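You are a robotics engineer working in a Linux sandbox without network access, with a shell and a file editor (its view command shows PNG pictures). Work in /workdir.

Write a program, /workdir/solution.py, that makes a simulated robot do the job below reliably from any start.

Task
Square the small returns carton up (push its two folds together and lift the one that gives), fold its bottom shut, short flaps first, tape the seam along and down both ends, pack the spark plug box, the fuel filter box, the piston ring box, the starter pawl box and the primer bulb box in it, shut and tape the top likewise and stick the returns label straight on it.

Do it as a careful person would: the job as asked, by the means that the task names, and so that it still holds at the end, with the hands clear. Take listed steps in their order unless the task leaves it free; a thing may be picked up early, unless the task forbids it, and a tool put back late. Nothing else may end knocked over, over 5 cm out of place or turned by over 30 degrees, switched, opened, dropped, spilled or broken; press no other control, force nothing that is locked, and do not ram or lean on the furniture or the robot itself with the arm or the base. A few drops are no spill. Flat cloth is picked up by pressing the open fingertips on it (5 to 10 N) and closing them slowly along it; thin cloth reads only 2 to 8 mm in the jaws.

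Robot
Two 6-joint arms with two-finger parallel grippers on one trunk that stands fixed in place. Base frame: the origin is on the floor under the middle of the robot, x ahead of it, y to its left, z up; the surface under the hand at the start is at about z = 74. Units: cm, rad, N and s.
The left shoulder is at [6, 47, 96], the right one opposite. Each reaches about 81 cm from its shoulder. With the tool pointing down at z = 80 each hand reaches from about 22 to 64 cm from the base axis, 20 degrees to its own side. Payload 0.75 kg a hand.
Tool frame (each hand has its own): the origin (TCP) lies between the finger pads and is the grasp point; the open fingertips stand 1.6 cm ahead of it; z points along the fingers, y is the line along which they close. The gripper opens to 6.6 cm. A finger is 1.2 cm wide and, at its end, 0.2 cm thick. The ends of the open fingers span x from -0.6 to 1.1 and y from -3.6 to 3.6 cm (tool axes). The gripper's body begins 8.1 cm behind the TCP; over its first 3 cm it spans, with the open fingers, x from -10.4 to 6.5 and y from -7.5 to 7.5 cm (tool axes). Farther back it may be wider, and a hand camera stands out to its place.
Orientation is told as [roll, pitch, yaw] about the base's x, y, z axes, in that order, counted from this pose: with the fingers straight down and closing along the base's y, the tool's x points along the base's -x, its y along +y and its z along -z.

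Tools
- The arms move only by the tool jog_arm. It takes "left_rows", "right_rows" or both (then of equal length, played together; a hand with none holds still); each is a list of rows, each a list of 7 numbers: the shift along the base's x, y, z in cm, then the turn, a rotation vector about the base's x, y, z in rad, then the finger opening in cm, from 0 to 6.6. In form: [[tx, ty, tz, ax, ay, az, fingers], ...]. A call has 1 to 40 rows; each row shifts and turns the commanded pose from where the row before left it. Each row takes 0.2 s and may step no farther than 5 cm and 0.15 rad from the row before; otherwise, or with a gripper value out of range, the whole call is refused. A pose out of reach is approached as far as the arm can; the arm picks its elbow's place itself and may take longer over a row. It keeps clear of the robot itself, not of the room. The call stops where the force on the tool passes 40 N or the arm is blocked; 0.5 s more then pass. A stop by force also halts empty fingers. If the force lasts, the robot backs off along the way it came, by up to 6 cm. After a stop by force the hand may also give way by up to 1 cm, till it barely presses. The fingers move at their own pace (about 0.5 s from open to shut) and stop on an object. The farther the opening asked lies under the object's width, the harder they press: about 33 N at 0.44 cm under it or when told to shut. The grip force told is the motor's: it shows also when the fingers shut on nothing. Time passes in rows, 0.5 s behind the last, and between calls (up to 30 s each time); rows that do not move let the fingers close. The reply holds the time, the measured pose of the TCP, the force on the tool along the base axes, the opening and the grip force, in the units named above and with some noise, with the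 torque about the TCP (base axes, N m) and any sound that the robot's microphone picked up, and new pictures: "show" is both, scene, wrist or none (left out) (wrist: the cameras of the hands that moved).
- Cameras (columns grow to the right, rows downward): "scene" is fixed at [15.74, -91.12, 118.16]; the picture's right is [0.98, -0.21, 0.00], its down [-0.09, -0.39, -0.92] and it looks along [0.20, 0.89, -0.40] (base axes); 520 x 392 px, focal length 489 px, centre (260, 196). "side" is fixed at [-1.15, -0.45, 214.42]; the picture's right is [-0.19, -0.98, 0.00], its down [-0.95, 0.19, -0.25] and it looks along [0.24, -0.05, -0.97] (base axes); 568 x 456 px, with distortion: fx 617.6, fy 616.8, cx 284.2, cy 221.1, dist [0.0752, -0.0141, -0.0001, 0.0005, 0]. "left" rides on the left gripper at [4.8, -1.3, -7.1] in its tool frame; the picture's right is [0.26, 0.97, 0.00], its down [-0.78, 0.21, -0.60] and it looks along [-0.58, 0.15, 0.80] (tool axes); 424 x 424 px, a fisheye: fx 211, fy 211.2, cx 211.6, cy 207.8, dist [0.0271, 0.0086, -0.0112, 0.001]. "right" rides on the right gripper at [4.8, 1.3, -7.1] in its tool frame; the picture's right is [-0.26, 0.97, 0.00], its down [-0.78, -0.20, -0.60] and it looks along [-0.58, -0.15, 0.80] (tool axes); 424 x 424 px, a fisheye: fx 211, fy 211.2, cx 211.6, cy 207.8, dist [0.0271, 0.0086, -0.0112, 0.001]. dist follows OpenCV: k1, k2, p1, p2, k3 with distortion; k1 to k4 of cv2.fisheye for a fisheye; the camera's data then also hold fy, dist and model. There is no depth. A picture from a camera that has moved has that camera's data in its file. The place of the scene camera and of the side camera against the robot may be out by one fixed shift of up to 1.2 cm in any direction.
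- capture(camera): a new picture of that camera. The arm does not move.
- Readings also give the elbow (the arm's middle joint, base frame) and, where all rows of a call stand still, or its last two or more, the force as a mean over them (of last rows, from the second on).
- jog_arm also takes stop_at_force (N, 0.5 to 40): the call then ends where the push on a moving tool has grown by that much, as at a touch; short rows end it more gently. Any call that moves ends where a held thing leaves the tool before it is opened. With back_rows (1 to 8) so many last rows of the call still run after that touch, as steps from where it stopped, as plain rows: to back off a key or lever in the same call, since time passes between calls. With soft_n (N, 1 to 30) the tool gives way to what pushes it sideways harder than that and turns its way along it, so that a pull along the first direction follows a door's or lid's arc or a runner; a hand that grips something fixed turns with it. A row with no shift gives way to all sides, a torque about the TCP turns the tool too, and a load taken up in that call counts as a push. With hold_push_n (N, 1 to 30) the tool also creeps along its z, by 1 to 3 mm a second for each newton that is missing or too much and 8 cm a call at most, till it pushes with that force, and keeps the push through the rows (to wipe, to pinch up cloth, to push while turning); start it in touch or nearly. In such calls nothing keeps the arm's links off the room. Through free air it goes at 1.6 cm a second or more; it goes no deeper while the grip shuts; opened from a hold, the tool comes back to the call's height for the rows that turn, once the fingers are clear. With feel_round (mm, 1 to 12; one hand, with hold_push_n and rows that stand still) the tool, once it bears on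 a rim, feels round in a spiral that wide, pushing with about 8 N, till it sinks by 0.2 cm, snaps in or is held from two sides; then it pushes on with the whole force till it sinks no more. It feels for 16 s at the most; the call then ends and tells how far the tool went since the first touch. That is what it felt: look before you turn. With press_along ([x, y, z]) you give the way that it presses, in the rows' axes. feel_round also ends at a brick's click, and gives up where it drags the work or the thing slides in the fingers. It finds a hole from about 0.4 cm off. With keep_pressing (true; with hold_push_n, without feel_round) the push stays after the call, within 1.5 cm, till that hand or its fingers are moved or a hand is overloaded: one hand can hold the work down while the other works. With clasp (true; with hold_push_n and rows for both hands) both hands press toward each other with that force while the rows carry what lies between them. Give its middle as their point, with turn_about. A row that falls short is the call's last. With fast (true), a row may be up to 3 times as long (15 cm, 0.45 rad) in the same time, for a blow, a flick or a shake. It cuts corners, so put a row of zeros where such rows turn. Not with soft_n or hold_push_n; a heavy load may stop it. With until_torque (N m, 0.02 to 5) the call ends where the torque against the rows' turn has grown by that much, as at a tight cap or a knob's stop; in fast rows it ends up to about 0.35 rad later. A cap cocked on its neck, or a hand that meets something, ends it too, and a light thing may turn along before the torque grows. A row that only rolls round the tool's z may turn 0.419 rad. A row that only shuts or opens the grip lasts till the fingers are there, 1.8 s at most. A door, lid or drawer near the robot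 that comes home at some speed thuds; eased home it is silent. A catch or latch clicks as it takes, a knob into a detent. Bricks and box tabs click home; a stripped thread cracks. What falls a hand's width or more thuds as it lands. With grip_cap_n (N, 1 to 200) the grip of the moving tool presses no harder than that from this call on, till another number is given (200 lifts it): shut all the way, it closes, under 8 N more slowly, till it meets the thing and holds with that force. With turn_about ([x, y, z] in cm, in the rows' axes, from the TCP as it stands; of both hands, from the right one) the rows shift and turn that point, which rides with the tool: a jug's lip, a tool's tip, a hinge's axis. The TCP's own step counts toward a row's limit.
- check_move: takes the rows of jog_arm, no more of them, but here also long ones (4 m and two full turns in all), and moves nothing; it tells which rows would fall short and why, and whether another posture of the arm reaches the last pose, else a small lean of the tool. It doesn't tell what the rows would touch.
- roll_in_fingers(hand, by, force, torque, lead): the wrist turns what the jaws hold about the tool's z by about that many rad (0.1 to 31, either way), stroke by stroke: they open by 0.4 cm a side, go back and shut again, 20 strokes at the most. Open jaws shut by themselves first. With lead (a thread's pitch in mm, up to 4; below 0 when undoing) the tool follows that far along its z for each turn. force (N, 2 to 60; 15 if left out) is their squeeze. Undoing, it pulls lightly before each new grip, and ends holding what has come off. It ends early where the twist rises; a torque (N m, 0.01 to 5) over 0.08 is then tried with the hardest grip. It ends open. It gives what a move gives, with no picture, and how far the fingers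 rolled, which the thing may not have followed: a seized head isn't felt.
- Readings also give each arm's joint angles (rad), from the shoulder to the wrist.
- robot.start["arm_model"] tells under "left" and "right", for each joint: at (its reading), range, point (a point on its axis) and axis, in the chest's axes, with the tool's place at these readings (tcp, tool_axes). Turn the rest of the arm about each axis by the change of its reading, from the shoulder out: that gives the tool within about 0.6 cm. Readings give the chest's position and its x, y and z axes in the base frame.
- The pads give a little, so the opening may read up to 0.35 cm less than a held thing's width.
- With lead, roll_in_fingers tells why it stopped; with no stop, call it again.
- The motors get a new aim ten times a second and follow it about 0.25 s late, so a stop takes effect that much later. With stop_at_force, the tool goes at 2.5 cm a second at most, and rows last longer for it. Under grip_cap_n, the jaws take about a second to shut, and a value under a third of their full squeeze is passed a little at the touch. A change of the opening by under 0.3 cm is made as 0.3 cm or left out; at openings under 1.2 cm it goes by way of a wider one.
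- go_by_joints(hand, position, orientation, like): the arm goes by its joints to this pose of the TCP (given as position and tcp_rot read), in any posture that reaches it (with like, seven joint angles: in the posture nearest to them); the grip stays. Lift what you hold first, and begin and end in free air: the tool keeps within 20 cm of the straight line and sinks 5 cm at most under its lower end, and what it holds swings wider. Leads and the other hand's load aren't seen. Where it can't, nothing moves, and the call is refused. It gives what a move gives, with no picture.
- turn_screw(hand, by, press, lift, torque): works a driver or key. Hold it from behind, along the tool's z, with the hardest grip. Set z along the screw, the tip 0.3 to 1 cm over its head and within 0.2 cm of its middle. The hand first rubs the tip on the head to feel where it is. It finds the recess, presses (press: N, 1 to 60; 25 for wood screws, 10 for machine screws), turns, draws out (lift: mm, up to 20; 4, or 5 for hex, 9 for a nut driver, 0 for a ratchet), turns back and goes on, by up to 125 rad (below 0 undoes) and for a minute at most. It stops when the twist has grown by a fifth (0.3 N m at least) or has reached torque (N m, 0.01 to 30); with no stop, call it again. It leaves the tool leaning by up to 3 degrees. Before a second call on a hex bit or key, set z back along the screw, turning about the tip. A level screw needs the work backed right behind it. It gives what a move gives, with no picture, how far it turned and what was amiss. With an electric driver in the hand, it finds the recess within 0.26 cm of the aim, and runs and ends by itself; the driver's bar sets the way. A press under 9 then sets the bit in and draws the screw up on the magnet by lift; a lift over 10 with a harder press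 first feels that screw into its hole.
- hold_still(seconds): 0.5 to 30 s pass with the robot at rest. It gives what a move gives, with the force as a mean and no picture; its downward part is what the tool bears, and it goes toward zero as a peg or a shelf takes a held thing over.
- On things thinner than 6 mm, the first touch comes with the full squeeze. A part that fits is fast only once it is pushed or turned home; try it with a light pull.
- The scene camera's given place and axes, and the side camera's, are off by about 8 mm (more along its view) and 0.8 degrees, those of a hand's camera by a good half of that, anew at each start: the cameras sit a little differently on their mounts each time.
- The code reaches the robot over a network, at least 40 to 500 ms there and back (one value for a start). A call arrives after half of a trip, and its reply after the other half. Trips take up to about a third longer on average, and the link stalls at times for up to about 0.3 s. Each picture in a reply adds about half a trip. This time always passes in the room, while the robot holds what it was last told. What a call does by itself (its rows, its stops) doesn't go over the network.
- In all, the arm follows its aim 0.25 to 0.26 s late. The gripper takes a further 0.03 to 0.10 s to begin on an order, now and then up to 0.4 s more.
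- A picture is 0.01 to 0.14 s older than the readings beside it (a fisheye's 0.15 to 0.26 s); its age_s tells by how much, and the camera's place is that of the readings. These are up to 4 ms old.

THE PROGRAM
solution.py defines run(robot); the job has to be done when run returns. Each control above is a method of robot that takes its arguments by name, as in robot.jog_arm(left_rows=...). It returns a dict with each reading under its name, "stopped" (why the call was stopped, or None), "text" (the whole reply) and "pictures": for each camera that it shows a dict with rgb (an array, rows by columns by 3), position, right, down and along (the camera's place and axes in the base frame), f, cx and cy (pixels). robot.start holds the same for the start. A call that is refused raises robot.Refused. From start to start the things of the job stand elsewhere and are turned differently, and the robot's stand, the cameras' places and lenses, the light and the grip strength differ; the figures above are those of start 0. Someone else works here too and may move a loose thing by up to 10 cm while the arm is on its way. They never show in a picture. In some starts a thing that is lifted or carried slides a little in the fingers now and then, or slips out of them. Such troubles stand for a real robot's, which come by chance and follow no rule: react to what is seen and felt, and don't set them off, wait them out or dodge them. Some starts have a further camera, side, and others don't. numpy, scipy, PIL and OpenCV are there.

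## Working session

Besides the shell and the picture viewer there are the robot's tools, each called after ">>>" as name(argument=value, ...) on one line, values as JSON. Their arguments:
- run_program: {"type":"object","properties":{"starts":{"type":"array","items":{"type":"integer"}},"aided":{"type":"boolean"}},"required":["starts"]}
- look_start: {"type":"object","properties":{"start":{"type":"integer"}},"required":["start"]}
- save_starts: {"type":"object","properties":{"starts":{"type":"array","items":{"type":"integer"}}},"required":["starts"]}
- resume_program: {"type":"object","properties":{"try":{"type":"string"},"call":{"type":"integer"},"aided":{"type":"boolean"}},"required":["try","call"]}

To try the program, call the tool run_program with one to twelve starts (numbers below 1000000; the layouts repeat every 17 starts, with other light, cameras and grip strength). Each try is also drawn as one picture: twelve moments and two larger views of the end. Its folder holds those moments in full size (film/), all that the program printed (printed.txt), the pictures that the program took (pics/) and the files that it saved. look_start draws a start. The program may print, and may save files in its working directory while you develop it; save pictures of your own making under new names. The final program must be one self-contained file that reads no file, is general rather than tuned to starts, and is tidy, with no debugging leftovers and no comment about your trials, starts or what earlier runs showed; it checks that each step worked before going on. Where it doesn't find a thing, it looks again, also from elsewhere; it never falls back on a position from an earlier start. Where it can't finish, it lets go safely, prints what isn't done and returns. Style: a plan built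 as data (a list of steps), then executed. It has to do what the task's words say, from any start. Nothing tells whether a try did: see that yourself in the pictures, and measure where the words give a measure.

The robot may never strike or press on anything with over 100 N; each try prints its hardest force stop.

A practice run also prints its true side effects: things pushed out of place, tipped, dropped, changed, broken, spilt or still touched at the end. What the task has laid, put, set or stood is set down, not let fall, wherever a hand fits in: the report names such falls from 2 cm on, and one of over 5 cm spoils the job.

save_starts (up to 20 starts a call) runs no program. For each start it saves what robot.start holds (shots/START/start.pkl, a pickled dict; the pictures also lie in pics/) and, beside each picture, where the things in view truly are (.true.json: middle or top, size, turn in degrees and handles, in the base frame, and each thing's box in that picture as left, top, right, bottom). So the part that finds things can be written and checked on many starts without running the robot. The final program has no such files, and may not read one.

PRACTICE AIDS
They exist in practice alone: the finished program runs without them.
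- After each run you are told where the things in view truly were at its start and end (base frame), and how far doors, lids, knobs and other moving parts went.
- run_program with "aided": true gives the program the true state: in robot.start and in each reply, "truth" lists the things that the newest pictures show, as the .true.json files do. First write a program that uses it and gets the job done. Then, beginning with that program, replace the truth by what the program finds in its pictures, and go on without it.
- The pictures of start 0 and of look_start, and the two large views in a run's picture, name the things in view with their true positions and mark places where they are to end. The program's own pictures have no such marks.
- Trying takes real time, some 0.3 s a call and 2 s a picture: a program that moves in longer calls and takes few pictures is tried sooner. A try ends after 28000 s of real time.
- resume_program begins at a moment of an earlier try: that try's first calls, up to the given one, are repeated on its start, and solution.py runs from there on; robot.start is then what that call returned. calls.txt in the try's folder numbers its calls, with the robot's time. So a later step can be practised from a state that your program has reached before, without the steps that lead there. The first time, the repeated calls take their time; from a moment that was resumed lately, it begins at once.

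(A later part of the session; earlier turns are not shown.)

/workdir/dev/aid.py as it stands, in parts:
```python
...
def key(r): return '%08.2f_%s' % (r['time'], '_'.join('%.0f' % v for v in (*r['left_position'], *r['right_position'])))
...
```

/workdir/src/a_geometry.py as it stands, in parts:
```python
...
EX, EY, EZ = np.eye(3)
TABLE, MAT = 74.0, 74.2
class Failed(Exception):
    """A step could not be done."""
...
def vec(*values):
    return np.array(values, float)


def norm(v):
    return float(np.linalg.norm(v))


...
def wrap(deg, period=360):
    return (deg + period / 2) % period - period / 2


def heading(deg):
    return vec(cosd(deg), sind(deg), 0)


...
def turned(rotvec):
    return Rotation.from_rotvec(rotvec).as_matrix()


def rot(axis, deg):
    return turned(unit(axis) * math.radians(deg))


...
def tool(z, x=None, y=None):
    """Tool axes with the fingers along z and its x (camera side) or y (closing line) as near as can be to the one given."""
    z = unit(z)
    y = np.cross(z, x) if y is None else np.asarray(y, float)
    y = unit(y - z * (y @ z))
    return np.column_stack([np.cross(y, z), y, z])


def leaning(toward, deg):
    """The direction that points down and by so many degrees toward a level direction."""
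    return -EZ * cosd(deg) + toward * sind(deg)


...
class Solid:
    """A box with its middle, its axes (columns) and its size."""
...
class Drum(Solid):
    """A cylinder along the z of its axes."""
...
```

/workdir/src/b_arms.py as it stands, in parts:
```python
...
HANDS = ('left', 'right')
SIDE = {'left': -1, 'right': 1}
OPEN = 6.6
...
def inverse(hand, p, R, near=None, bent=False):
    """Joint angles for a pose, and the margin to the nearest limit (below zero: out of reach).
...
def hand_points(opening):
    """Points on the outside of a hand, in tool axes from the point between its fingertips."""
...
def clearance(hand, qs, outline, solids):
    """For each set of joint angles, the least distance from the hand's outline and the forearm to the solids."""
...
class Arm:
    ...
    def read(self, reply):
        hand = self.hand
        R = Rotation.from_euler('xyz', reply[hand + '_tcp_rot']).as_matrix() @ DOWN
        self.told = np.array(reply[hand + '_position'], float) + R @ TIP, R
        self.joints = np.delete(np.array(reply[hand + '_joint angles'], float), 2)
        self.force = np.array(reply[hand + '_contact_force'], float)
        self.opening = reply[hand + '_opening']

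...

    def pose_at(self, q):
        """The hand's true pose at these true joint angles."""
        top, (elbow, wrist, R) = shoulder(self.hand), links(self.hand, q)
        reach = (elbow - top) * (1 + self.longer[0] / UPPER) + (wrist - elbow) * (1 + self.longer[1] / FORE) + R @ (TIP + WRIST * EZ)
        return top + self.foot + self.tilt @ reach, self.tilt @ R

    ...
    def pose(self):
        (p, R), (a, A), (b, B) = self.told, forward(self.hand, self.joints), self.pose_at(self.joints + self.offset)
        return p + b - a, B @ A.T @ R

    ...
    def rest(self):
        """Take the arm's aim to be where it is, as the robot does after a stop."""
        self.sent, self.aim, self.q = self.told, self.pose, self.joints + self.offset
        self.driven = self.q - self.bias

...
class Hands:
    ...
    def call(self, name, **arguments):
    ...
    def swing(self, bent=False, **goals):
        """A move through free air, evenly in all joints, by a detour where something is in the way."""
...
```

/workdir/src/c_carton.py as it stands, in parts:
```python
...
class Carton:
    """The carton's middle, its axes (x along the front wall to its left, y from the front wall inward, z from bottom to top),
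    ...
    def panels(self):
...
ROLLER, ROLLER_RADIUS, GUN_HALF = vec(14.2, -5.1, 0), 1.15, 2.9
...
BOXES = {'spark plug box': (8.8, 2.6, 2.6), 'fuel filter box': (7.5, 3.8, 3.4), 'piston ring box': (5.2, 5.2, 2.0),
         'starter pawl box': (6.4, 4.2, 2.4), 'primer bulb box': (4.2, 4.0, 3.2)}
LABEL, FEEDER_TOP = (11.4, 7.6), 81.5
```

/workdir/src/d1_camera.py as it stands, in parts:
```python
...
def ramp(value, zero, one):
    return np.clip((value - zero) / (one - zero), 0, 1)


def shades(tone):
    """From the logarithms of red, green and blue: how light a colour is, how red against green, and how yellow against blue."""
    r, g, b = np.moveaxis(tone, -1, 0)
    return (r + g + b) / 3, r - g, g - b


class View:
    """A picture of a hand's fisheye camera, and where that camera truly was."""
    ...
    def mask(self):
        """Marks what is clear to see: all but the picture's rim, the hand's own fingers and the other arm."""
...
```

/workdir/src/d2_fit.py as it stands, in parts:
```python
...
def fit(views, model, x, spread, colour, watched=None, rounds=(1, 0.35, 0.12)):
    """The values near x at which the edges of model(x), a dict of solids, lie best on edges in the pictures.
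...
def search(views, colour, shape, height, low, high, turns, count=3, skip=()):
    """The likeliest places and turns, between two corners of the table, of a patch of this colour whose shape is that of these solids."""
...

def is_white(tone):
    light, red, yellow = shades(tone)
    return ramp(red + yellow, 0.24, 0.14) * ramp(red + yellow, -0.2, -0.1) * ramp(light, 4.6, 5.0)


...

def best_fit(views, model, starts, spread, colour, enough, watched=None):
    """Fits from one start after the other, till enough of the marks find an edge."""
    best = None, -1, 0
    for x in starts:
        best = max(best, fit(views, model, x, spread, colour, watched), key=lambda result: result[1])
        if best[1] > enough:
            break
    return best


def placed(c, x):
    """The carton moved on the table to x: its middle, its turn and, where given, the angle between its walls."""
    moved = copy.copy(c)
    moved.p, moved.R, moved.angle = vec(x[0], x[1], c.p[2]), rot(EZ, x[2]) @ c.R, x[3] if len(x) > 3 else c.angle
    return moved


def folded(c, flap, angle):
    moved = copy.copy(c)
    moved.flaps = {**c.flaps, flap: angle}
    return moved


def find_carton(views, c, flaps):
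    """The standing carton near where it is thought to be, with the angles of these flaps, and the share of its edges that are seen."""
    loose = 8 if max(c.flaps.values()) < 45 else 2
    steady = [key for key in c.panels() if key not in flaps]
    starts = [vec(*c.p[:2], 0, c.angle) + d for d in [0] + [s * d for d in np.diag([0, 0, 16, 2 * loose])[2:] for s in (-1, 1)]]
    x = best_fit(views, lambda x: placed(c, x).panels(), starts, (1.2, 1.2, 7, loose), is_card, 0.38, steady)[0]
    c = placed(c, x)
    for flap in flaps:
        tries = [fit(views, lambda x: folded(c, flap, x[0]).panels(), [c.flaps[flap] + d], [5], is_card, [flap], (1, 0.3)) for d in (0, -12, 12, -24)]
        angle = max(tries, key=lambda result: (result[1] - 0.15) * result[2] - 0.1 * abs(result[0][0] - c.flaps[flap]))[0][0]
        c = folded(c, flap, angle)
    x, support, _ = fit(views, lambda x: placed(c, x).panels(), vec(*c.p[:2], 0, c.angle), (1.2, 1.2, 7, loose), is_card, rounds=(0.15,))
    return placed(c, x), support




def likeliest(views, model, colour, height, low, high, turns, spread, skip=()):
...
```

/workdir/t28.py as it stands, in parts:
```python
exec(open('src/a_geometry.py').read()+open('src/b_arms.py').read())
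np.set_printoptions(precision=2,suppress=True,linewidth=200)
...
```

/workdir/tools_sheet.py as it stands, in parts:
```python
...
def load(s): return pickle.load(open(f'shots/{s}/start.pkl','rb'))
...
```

View /workdir/view/a.png

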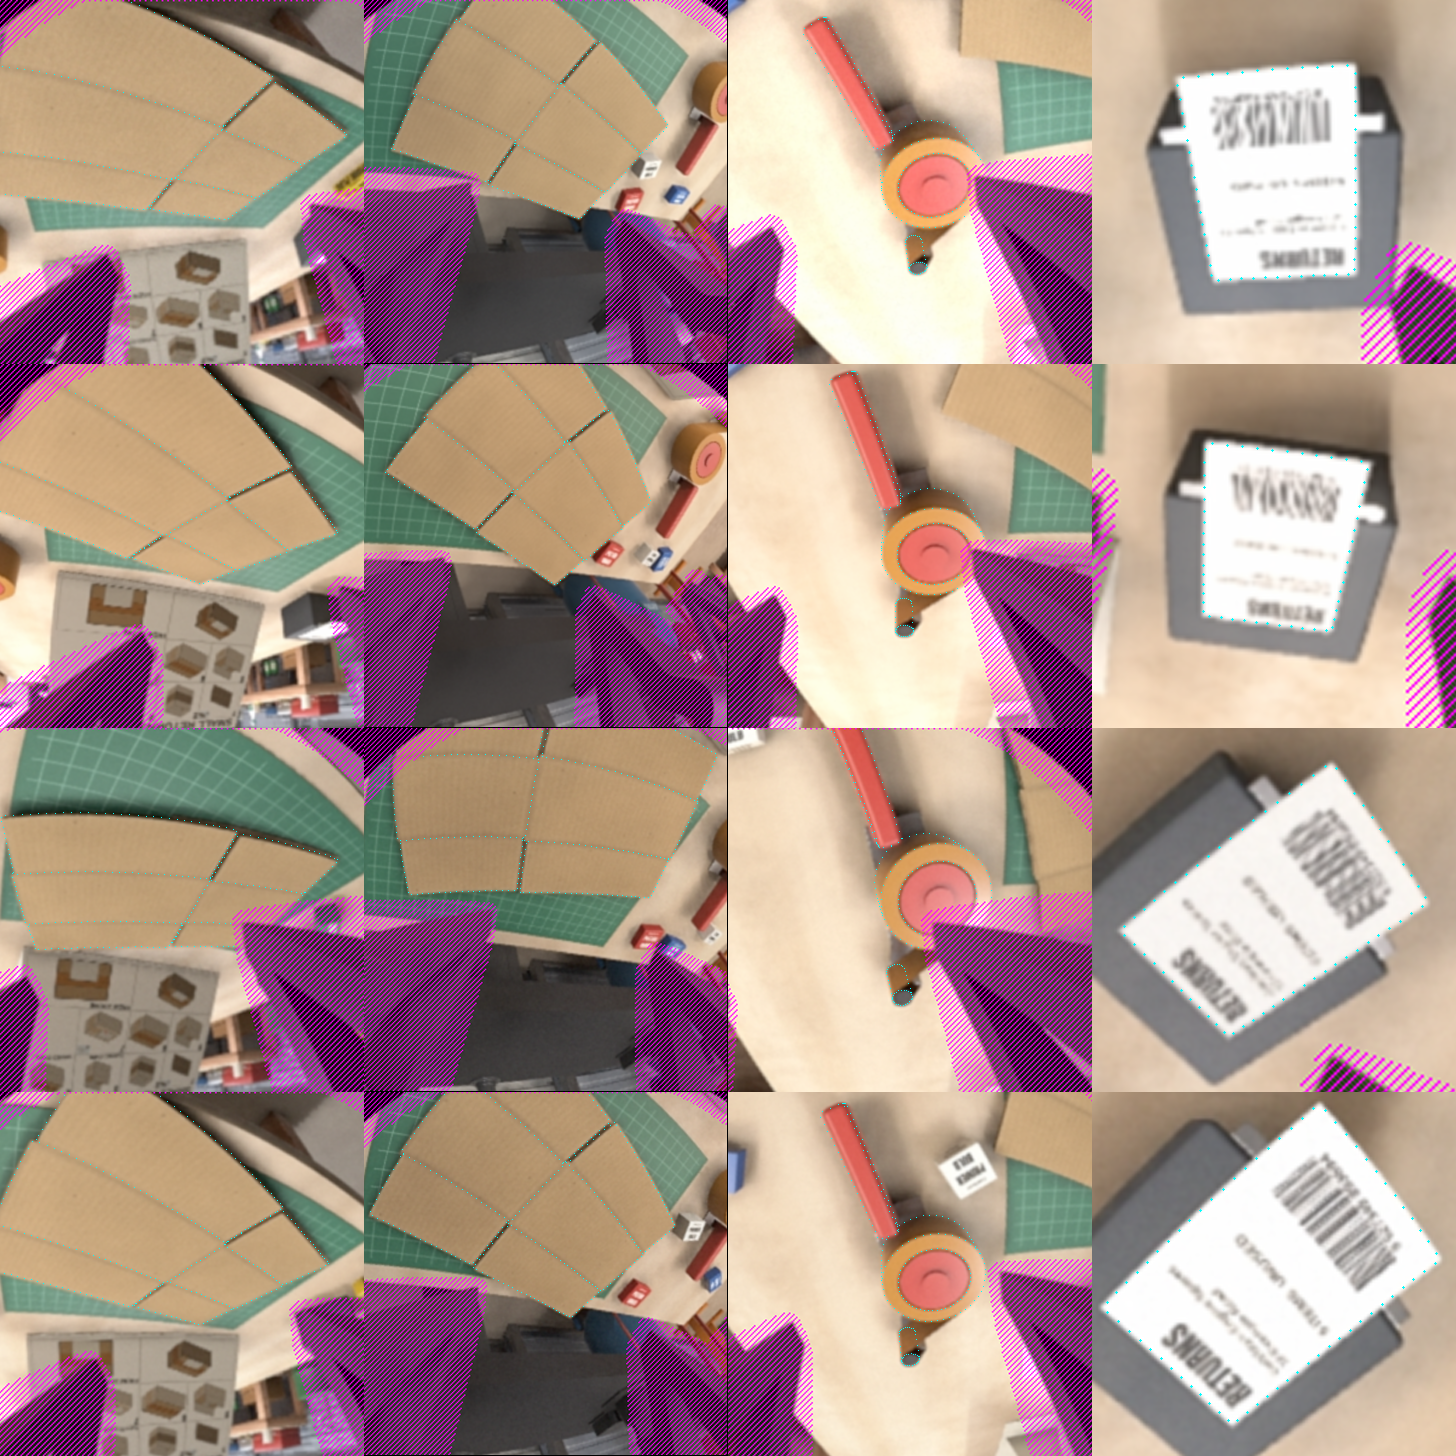

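```bash
cd /workdir && cat > t30.py <<'E'
exec(open('dev/vload.py').read())
import json
L={}
for st in range(17):
    for f in glob.glob('shots/%d/pics/*.true.json'%st):
        for t in json.load(open(f))['things']:
            if t['name']=='returns label': L[st]=np.array(t['centre']),t['yaw']+90
plat=Solid(vec(-13, 0, 63.3), np.eye(3), (60, 160, 40)); table=Solid(vec(60,0,64),np.eye(3),(84,200,20))
car=Solid(vec(37,2.5,79.4),rot(EZ,122),(22.7,15.7,10.4))
for st,(p,h) in L.items():
    line='%2d %s %4d '%(st,p[:2],h)
    for bent in (True,False):
      for side in (1,-1):
        line+=' |'
        for pitch in (15,25,35):
            way=heading(h); R=tool(leaning(way,90-pitch),x=side*np.cross(way,EZ)); end=p-5.7*way
            r=[inverse('left',end+d,R,bent=bent) for d in (-5*way+3*EZ,1.5*way,1.5*way+8*EZ)]
            m=min(x[1] for x in r); s=min(abs(x[0][4]) for x in r)
            c=clearance('left',[x[0] for x in r],hand_points(2.5),[plat,table,car]).min()
            line+=' %4.1f/%3.1f/%2.0f'%(m,s,c) if m>0 else '      -     '
    print(line)
E
python t30.py
```

```text
 0 [57.4 33.2]   37  |  0.4/1.3/-0  0.5/1.1/ 1  0.6/1.0/ 1 |  0.4/1.3/-1  0.5/1.1/ 1  0.4/1.0/ 1 |  0.4/1.3/-0  0.5/1.1/ 1  0.4/1.0/ 1 |  0.4/1.3/-1  0.5/1.1/ 1  0.5/1.0/ 1
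 1 [53.1 40.4]  -24  |  0.4/1.0/ 2  0.4/0.7/ 4  0.5/0.5/ 6 |  0.4/1.0/ 2  0.4/0.7/ 4  0.5/0.5/ 6 |  0.4/1.0/ 2  0.4/0.7/ 4  0.5/0.5/ 6 |  0.4/1.0/ 2  0.4/0.7/ 4  0.5/0.5/ 6
 2 [57.6 35.9]   20  |  0.5/1.0/ 2  0.6/0.8/ 4  0.7/0.7/ 6 |  0.5/1.0/ 2  0.6/0.8/ 4  0.4/0.7/ 6 |  0.5/1.0/ 2  0.6/0.8/ 4  0.4/0.7/ 6 |  0.5/1.0/ 2  0.6/0.8/ 4  0.7/0.7/ 6
 3 [48.6 39.1]    0  |  0.2/1.1/ 2  0.2/0.7/ 4  0.3/0.4/ 6 |  0.2/1.1/ 2  0.2/0.7/ 4  0.3/0.4/ 6 |  0.2/1.1/ 2  0.2/0.7/ 4  0.3/0.4/ 6 |  0.2/1.1/ 2  0.2/0.7/ 4  0.3/0.4/ 6
 4 [60.4 35.6]   29  |  0.4/1.1/ 2  0.5/0.9/ 4  0.6/0.8/ 6 |  0.4/1.1/ 2  0.5/0.9/ 4  0.3/0.8/ 5 |  0.4/1.1/ 2  0.5/0.9/ 4  0.3/0.8/ 6 |  0.4/1.1/ 2  0.5/0.9/ 4  0.6/0.8/ 5
 5 [61.9 33.6]    5  |  0.5/0.8/ 2  0.6/0.6/ 4  0.7/0.4/ 6 |  0.5/0.8/ 2  0.6/0.6/ 4  0.4/0.4/ 6 |  0.5/0.8/ 2  0.6/0.6/ 4  0.4/0.4/ 6 |  0.5/0.8/ 2  0.6/0.6/ 4  0.7/0.4/ 6
 6 [52.6 39. ]  -31  |  0.5/1.0/ 2  0.5/0.8/ 4  0.5/0.6/ 6 |  0.5/1.0/ 2  0.5/0.8/ 4  0.5/0.5/ 6 |  0.5/1.0/ 2  0.5/0.8/ 4  0.5/0.6/ 6 |  0.5/1.0/ 2  0.5/0.8/ 4  0.5/0.5/ 6
 7 [49.  34.7]    2  |  0.4/1.1/ 2  0.4/0.8/ 4  0.4/0.5/ 6 |  0.4/1.1/ 2  0.4/0.8/ 4  0.4/0.5/ 6 |  0.4/1.1/ 2  0.4/0.8/ 4  0.4/0.5/ 6 |  0.4/1.1/ 2  0.4/0.8/ 4  0.4/0.5/ 6
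 8 [58.3 35.8]   21  |  0.5/1.0/ 2  0.6/0.8/ 4  0.7/0.7/ 6 |  0.5/1.0/ 2  0.6/0.8/ 4  0.4/0.7/ 6 |  0.5/1.0/ 2  0.6/0.8/ 4  0.4/0.7/ 6 |  0.5/1.0/ 2  0.6/0.8/ 4  0.7/0.7/ 6
 9 [60.  33.9]   19  |  0.5/1.0/ 2  0.6/0.8/ 4  0.6/0.7/ 6 |  0.5/1.0/ 2  0.6/0.8/ 4  0.3/0.7/ 6 |  0.5/1.0/ 2  0.6/0.8/ 4  0.4/0.7/ 6 |  0.5/1.0/ 2  0.6/0.8/ 4  0.6/0.7/ 6
10 [47.6 37.8]  -25  |  0.2/1.1/ 2  0.2/0.8/ 4  0.3/0.5/ 6 |  0.2/1.1/ 2  0.2/0.8/ 4  0.3/0.5/ 6 |  0.2/1.1/ 2  0.2/0.8/ 4  0.3/0.5/ 6 |  0.2/1.1/ 2  0.2/0.8/ 4  0.3/0.5/ 6
11 [58.9 33.6]   18  |  0.5/1.0/ 2  0.6/0.8/ 4  0.7/0.7/ 6 |  0.5/1.0/ 1  0.6/0.8/ 4  0.4/0.7/ 6 |  0.5/1.0/ 2  0.6/0.8/ 4  0.4/0.7/ 6 |  0.5/1.0/ 1  0.6/0.8/ 4  0.7/0.7/ 6
12 [62.3 34.2]   -8  |  0.5/0.8/ 2  0.6/0.5/ 4  0.7/0.2/ 6 |  0.5/0.8/ 2  0.6/0.5/ 4  0.7/0.2/ 6 |  0.1/0.8/ 2  0.1/0.5/ 4  0.2/0.2/ 6 |  0.1/0.8/ 2  0.1/0.5/ 4  0.2/0.2/ 6
13 [61.8 31.7]   31  |  0.4/1.1/ 1  0.4/1.0/ 3  0.5/0.9/ 3 |  0.4/1.1/ 1  0.4/1.0/ 3  0.2/0.9/ 3 |  0.4/1.1/ 1  0.4/1.0/ 3  0.3/0.9/ 3 |  0.4/1.1/ 1  0.4/1.0/ 3  0.5/0.9/ 3
14 [61.4 34.3]   22  |  0.5/1.0/ 2  0.5/0.8/ 4  0.6/0.7/ 6 |  0.4/1.0/ 2  0.5/0.8/ 4  0.3/0.7/ 6 |  0.5/1.0/ 2  0.5/0.8/ 4  0.3/0.7/ 6 |  0.4/1.0/ 2  0.5/0.8/ 4  0.6/0.7/ 6
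15 [51.1 33.6]    2  |  0.4/1.0/ 2  0.4/0.7/ 4  0.5/0.5/ 6 |  0.4/1.0/ 2  0.5/0.8/ 4  0.5/0.5/ 6 |  0.4/1.0/ 2  0.4/0.7/ 4  0.5/0.5/ 6 |  0.4/1.0/ 2  0.5/0.8/ 4  0.5/0.5/ 6
16 [46.3 38. ]   12  |  0.4/1.1/ 2  0.4/0.9/ 4  0.4/0.7/ 5 |  0.4/1.1/ 2  0.4/0.9/ 4  0.4/0.7/ 5 |  0.4/1.1/ 2  0.4/0.9/ 4  0.4/0.7/ 5 |  0.4/1.1/ 2  0.4/0.9/ 4  0.4/0.7/ 5
```

```bash
cd /workdir && python - <<'E'
s=open('src/d2_fit.py').read()
head=s[:s.index('def is_white(tone):')]
open('src/d2_fit.py','w').write(head+'''def best_fit(views, model, starts, spread, colour, enough, watched=None):
    """Fits from one start after the other, till enough of the marks find an edge."""
    best = None, -1, 0
    for x in starts:
        best = max(best, fit(views, model, x, spread, colour, watched), key=lambda result: result[1])
        if best[1] > enough:
            break
    return best


# ---------------------------------------------------------------- what the things look like

def is_white(tone):
    light, red, yellow = shades(tone)
    return ramp(red + yellow, 0.24, 0.14) * ramp(red + yellow, -0.2, -0.1) * ramp(light, 4.6, 5.0)


def is_card(tone):
    _, red, yellow = shades(tone)
    return ramp(yellow, 0.2, 0.28) * ramp(red, 0.05, 0.13)


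def is_red(tone):
    _, red, yellow = shades(tone)
    return ramp(red - yellow, 0.15, 0.4)


def is_green(tone):
    _, red, yellow = shades(tone)
    return ramp(yellow - red, 0.15, 0.35) * ramp(red, 0.05, -0.05)


def is_blue(tone):
    return ramp(shades(tone)[2], -0.03, -0.15)


def is_yellow(tone):
    _, red, yellow = shades(tone)
    return ramp(yellow - red, 0.2, 0.4) * ramp(red, 0, 0.08)


def is_gun(tone):
    return np.maximum(is_red(tone), is_card(tone))


def flat_carton(x):
    n = heading(x[2] + 90)
    return Carton(vec(x[0], x[1], MAT + 0.61), np.column_stack([n, EZ, np.cross(n, EZ)]), 2)


def placed(c, x):
    """The carton moved on the table to x: its middle, its turn and, where given, the angle between its walls."""
    moved = copy.copy(c)
    moved.p, moved.R, moved.angle = vec(x[0], x[1], c.p[2]), rot(EZ, x[2]) @ c.R, x[3] if len(x) > 3 else c.angle
    return moved


def folded(c, flap, angle):
    moved = copy.copy(c)
    moved.flaps = {**c.flaps, flap: angle}
    return moved


def gun_parts(p, G):
    return {'handle': Solid(p + G @ vec(-8.74, -1.77, 0.05), G, (12.75, 2.0, 3.1)), 'roll': Drum(p + G @ vec(3.65, 0.95, 0.15), G, (10.85, 10.85, 4.77)),
            'hub': Drum(p + G @ vec(3.65, 0.95, 2.56), G, (7.58, 7.58, 0.2)), 'roller': Drum(p + G @ ROLLER, G, (2.34, 2.34, 5.0))}


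def lying(x, height):
    return vec(x[0], x[1], height), rot(EZ, x[2])


class Kind:
    """How a thing looks as it lies at x (its place and turn): its solids, its colour, its top's height and the turns that it may have."""

    def __init__(self, shape, colour, height, turns, printed=False):
        self.shape, self.colour, self.height, self.turns = shape, colour, height, turns
        self.rim = (lambda tone: np.maximum(colour(tone), 0.7 * is_white(tone))) if printed else colour

    def refit(self, views, x, doubt=1.0):
        spread = vec(0.6, 0.6, min(9, 40 / max(solid.half.max() for solid in self.shape(x).values())))
        return fit(views, self.shape, x, spread * doubt, self.rim)[:2]

    def find(self, views, low, high, skip):
        """Searches the table between two corners: the thing's place and turn, and the share of its edges that are seen."""
        solids = list(self.shape(np.zeros(3)).values())
        others = (-30, 30, 90) if len(solids) == 1 and solids[0].half[0] < 1.3 * solids[0].half[1] else ()
        fits = [(*self.refit(views, x + turn * EZ), score) for x, score in search(views, self.colour, solids, self.height, low, high, self.turns, skip=skip)
                for turn in (0, *others) if score > 0.1]
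        return max(fits, key=lambda result: result[1] + result[2] / 2, default=(None, 0))[:2]


def box_kind(size, colour):
    return Kind(lambda x: {'box': Solid(*lying(x, TABLE + size[2] / 2), size)}, colour, TABLE + size[2] - 0.3, range(0, 180, 15), True)


KINDS = {'flat carton': Kind(lambda x: {key: solid for key, solid in flat_carton(x).panels().items() if {key, key[0]} & {'back', 'left'}},
                             is_card, MAT + 1, range(-50, 51, 5)),
         'tape gun': Kind(lambda x: gun_parts(*lying(x, TABLE + GUN_HALF)), is_gun, TABLE + 4.5, range(-60, 81, 10)),
         'label': Kind(lambda x: {'label': Solid(*lying(x, FEEDER_TOP), (*LABEL, 0.02))}, is_white, FEEDER_TOP, range(-70, 71, 10)),
         **{name: box_kind(size, colour) for (name, size), colour in zip(BOXES.items(), (is_yellow, is_green, is_red, is_blue, is_white))}}


def find_carton(views, c, flaps):
    """The standing carton near where it is thought to be, with the angles of these flaps, and the share of its edges that are seen."""
    loose = 8 if max(c.flaps.values()) < 45 else 2
    steady = [key for key in c.panels() if key not in flaps]
    starts = [vec(*c.p[:2], 0, c.angle) + d for d in [0] + [s * d for d in np.diag([0, 0, 16, 2 * loose])[2:] for s in (-1, 1)]]
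    x = best_fit(views, lambda x: placed(c, x).panels(), starts, (1.2, 1.2, 7, loose), is_card, 0.38, steady)[0]
    c = placed(c, x)
    for flap in flaps:
        tries = [fit(views, lambda x: folded(c, flap, x[0]).panels(), [c.flaps[flap] + d], [5], is_card, [flap], (1, 0.3)) for d in (0, -12, 12, -24)]
        angle = max(tries, key=lambda result: (result[1] - 0.15) * result[2] - 0.1 * abs(result[0][0] - c.flaps[flap]))[0][0]
        c = folded(c, flap, angle)
    x, support, _ = fit(views, lambda x: placed(c, x).panels(), vec(*c.p[:2], 0, c.angle), (1.2, 1.2, 7, loose), is_card, rounds=(0.15,))
    return placed(c, x), support


def find_held_gun(views, pose, held, around):
    """How the gun lies in the hand at this pose, near how it is thought to, and the share of its edges that are seen."""
    def in_hand(x):
        turn = turned(np.radians(x[3:]))
        return x[:3] + turn @ held[0], turn @ held[1]

    def model(x):
        roller, G = in_hand(x)
        G = pose[1] @ G
        return {**gun_parts(pose[0] + pose[1] @ roller - G @ ROLLER, G), **around}

    x, support, _ = fit(views, model, np.zeros(6), (0.4, 0.12, 0.35, 1.5, 3, 1.2), is_gun, ['handle', 'roll', 'hub', 'roller'], (1, 0.5, 0.25, 0.1))
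    return in_hand(x), support


''')
open('src/d3_eyes.py','w').write('''# ---------------------------------------------------------------- looking

# Poses from which both hands look at the mat: the way and lean of the fingers, their spin, their distance, and whether the wrist is bent back.
TOUR = ((35, 40, 0, 26, False), (110, 25, -60, 26, False), (95, 55, 30, 34, False),
        (95, 55, -150, 34, True), (35, 40, -120, 26, True), (35, 40, 90, 26, True))
# Poses from which the right hand looks over its side of the table: the place, and the way that the fingers lean. The left hand mirrors them.
SURVEY = (((36, -35, 100), EY), ((50, -33, 97), EX))
WIDER_SURVEY = (((42, -18, 104), EX), ((30, -42, 95), EX), ((48, -44, 95), EY))
WORKSPACE = vec(14, -64), vec(78, 64)


class Eyes:
    """Finds the things in the pictures of the hands' cameras, and keeps where they were last seen."""

    def __init__(self, hands):
        self.hands = hands
        self.mat = None
        self.places = {}

    def views(self, *hands):
        H = self.hands
        return [View(H[hand], H[HANDS[hand == 'left']], H.call('capture', camera=hand)['pictures'][hand]) for hand in hands or HANDS]

    def survey(self, poses, hands=HANDS):
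        views = []
        for place, way in poses:
            mirrors = {hand: vec(1, SIDE[hand], 1) for hand in hands}
            self.hands.swing(**{hand: (place * mirror, tool(leaning(way * mirror, 8), x=-EX), OPEN) for hand, mirror in mirrors.items()})
            views += self.views(*hands)
        return views

    def calibrate(self):
        """Looks at the mat from many poses to learn how the arms and cameras are off, and tells all that was seen."""
        views = []
        for middle in (vec(42, 0, MAT), vec(39, 3, MAT)):
            for way, lean, spin, distance, bent in TOUR:
                fingers = {hand: leaning(heading(SIDE[hand] * way), lean) for hand in HANDS}
                self.hands.swing(bent=bent, **{hand: (middle - distance * z, rot(z, SIDE[hand] * spin) @ tool(z, x=-EZ), OPEN) for hand, z in fingers.items()})
                views += self.views()
            views += self.survey(SURVEY)
            flaws, mat, misfit = calibrate(views)
            if misfit < 0.3:
                break
        else:
            raise Failed('the mat is not seen well enough')
        self.mat = mat
        for hand in HANDS:
            self.hands[hand].adopt(flaws[hand])
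        for view in views:
            view.other.calibrate(flaws[view.other.hand])
            view.mask()
        return views

    def solids(self, but=()):
        """The things on the table, as they were last seen."""
        solids = [solid for name, x in self.places.items() if name not in but for solid in KINDS[name].shape(x).values()]
        if 'label' in self.places and 'label' not in but:
            p, R = lying(self.places['label'], (TABLE + FEEDER_TOP) / 2)
            solids.append(Solid(p + 2.6 * R[:, 0], R, (12, 12, FEEDER_TOP - TABLE)))
        return solids

    def obstacles(self):
        """The robot's own deck, the table with its things, and the leaning board behind the mat."""
        mat, lean = vec(38, 2, MAT) if self.mat is None else self.mat, rot(EY, 30)
        return [Solid(vec(-13, 0, 63.3), np.eye(3), (60, 160, 40)), Solid(mat + vec(21, 0, -10.2 + 8 * (not self.places)), np.eye(3), (80, 200, 20)),
                Solid(mat + vec(18, 2, 0) + 15 * lean[:, 2], lean, (0.5, 46, 30))] + self.solids()

    def spot(self, name, views, near=None):
        """Looks for a thing in these pictures, near a place or all over the table, and notes where it lies. Tells whether it is there."""
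        low, high = WORKSPACE if near is None else (near[:2] - 16, near[:2] + 16)
        skip = self.solids(but=[name]) + [Solid(self.mat, np.eye(3), (31, 41, 1))] * (KINDS[name].colour is is_green)
        x, support = KINDS[name].find(views, low, high, skip)
        if support > 0.3:
            self.places[name] = x
        return support > 0.3

    def find(self, name, views=()):
        """Finds a thing in the pictures given, or else looks round for it."""
        if views and self.spot(name, views):
            return
        views = self.survey(SURVEY)
        if not self.spot(name, views) and not self.spot(name, views + self.survey(WIDER_SURVEY)):
            raise Failed('the %s is not to be seen' % name)

    def still_there(self, name, *hands):
        """Looks at a thing again and notes where it is now. Tells whether it lay about where it was thought to."""
        views, old = self.views(*hands), self.places[name]
        x, support = KINDS[name].refit(views, old, 0.6)
        if support > 0.35:
            self.places[name] = x
        elif not self.spot(name, views, old):
            self.find(name)
            return False
        new = self.places[name]
        return norm((new - old)[:2]) < 1.5 and abs(wrap(new[2] - old[2])) < 12

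    def carton(self, c, flaps):
        views = self.views()
        found, support = find_carton(views, c, flaps)
        return found

    def held_gun(self, held, around):
        found, support = find_held_gun(self.views(), self.hands['right'].pose, held, around)
        return found


''')
s=open('src/b_arms.py').read()
s=s.replace('''    def pose_at(self, q):''','''    def adopt(self, flaws):
        """Goes on from where it is with newly learnt flaws."""
        sent = self.sent
        self.calibrate(flaws)
        self.rest()
        self.sent = sent

    def pose_at(self, q):''')
open('src/b_arms.py','w').write(s)
E
```

```text
(no output)
```

```bash
cd /workdir && grep -E "cmd|rip|held" runs/052_start0/printed.txt | cut -c1-190 | head -60
```

```text
     cmd [-13.3  -3.8 -57. ] kin -13.50 -3.96 lat -0.12 dq [-0.1  0.3 -0.4  0.1  0.1 -0.3] true -13.50 -4.45 lat -0.12 Mz -0.28 sh 10.2
#586 r[ 60.1 -22.5  88.7] e[ 0.9 -1.5  0.2] r3 lag2.0 F[ 6 -6 -1] o2.17  heard: rip, snap, rip
     cmd [-11.4  -4.4 -57. ] kin -13.30 -4.76 lat -0.60 dq [-1.3  0.  -0.2  1.1  0.2 -2. ] true -13.48 -5.68 lat -0.96 Mz -0.79 sh 10.1
     cmd [-13.3  -4.4 -57. ] kin -13.41 -4.74 lat -0.08 dq [ 0.1  0.3 -0.3  0.3  0.2 -0.8] true -13.65 -5.85 lat -0.70 Mz -0.26 sh 10.2
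     cmd [-13.3  -1.8 -57. ] kin -13.58 -2.26 lat -0.13 dq [-0.1  0.5 -0.5  0.1 -0.  -1.1] true -13.86 -3.41 lat -0.73 Mz -0.29 sh 10.1
#592 r[ 60.1 -22.4  90.7] e[ 0.9 -1.5  0.2] r2 lag1.9 F[ 5 -6 -1] o2.18  heard: snap, rip
     cmd [-11.4  -2.4 -57. ] kin -13.25 -2.78 lat -0.55 dq [-1.4  0.1 -0.4  0.6  0.1 -1.8] true -13.58 -3.84 lat -1.06 Mz -0.75 sh 10.0
#594 r[ 60.5 -22.6  90.4] e[ 0.1 -0.1 -0. ] r1 lag1.6 F[-5  0 -1] o2.18  heard: rip
     cmd [-13.3  -2.4 -57. ] kin -13.52 -2.64 lat -0.08 dq [-0.1  0.2 -0.3 -0.1  0.1 -0.5] true -13.80 -3.91 lat -0.65 Mz -0.27 sh 10.1
     cmd [-13.3   0.1 -57. ] kin -13.49 -0.30 lat 0.02 dq [-0.1  0.4 -0.3 -0.3  0.  -0.5] true -13.81 -1.51 lat -0.79 Mz -0.28 sh 10.0
#598 r[ 60.1 -22.4  92.6] e[ 0.8 -1.5  0.2] r2 lag1.9 F[ 5 -6 -2] o2.18  heard: rip
     cmd [-11.4  -0.5 -57. ] kin -13.27 -0.89 lat -0.48 dq [-1.5  0.1 -0.4  0.5 -0.1 -1.9] true -13.58 -1.94 lat -1.06 Mz -0.75 sh 9.9
     cmd [-13.3  -0.5 -57. ] kin -13.46 -0.73 lat -0.17 dq [-0.   0.4 -0.5 -0.1  0.2 -0.5] true -13.78 -2.01 lat -0.79 Mz -0.27 sh 10.0
#602 r[ 52.8 -11.8 105.7] e[ 0.2  0.  -0. ] r1 lag4.0 F[ 1  0 -7] o2.17  heard: rip
     cmd [-10.8   2.4  -8. ] kin -10.54 2.51 lat -0.17 dq [-0.1  0.3 -0.5 -0.1  0.2  0.6] true -11.07 2.44 lat -0.96 Mz -0.01 sh 9.1
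     cmd [-10.8  -0.2  -8. ] kin -10.26 1.18 lat -0.79 dq [ 0.  -0.5 -1.   0.3 -0.3  1. ] true -10.35 1.18 lat -1.29 Mz 0.37 sh 9.2
#607 r[ 43.6   0.9 106.1] e[ 0.5 -0.2  2. ] r4 lag0.5 F[-1 -5  6] o2.17  heard: rip, snap
     cmd [ 2.2 -1.1 -6. ] kin 2.81 1.07 lat -1.29 dq [-0.3 -0.6 -1.5  0.5 -0.6  1.6] true 2.92 1.18 lat -1.49 Mz 0.45 sh 9.9
#609 r[ 50.2  -8.6 110.8] e[ 0.2 -0.1 -0.2] r0 lag3.4 F[ 4  4 -6] o2.17  heard: rip, snap
```

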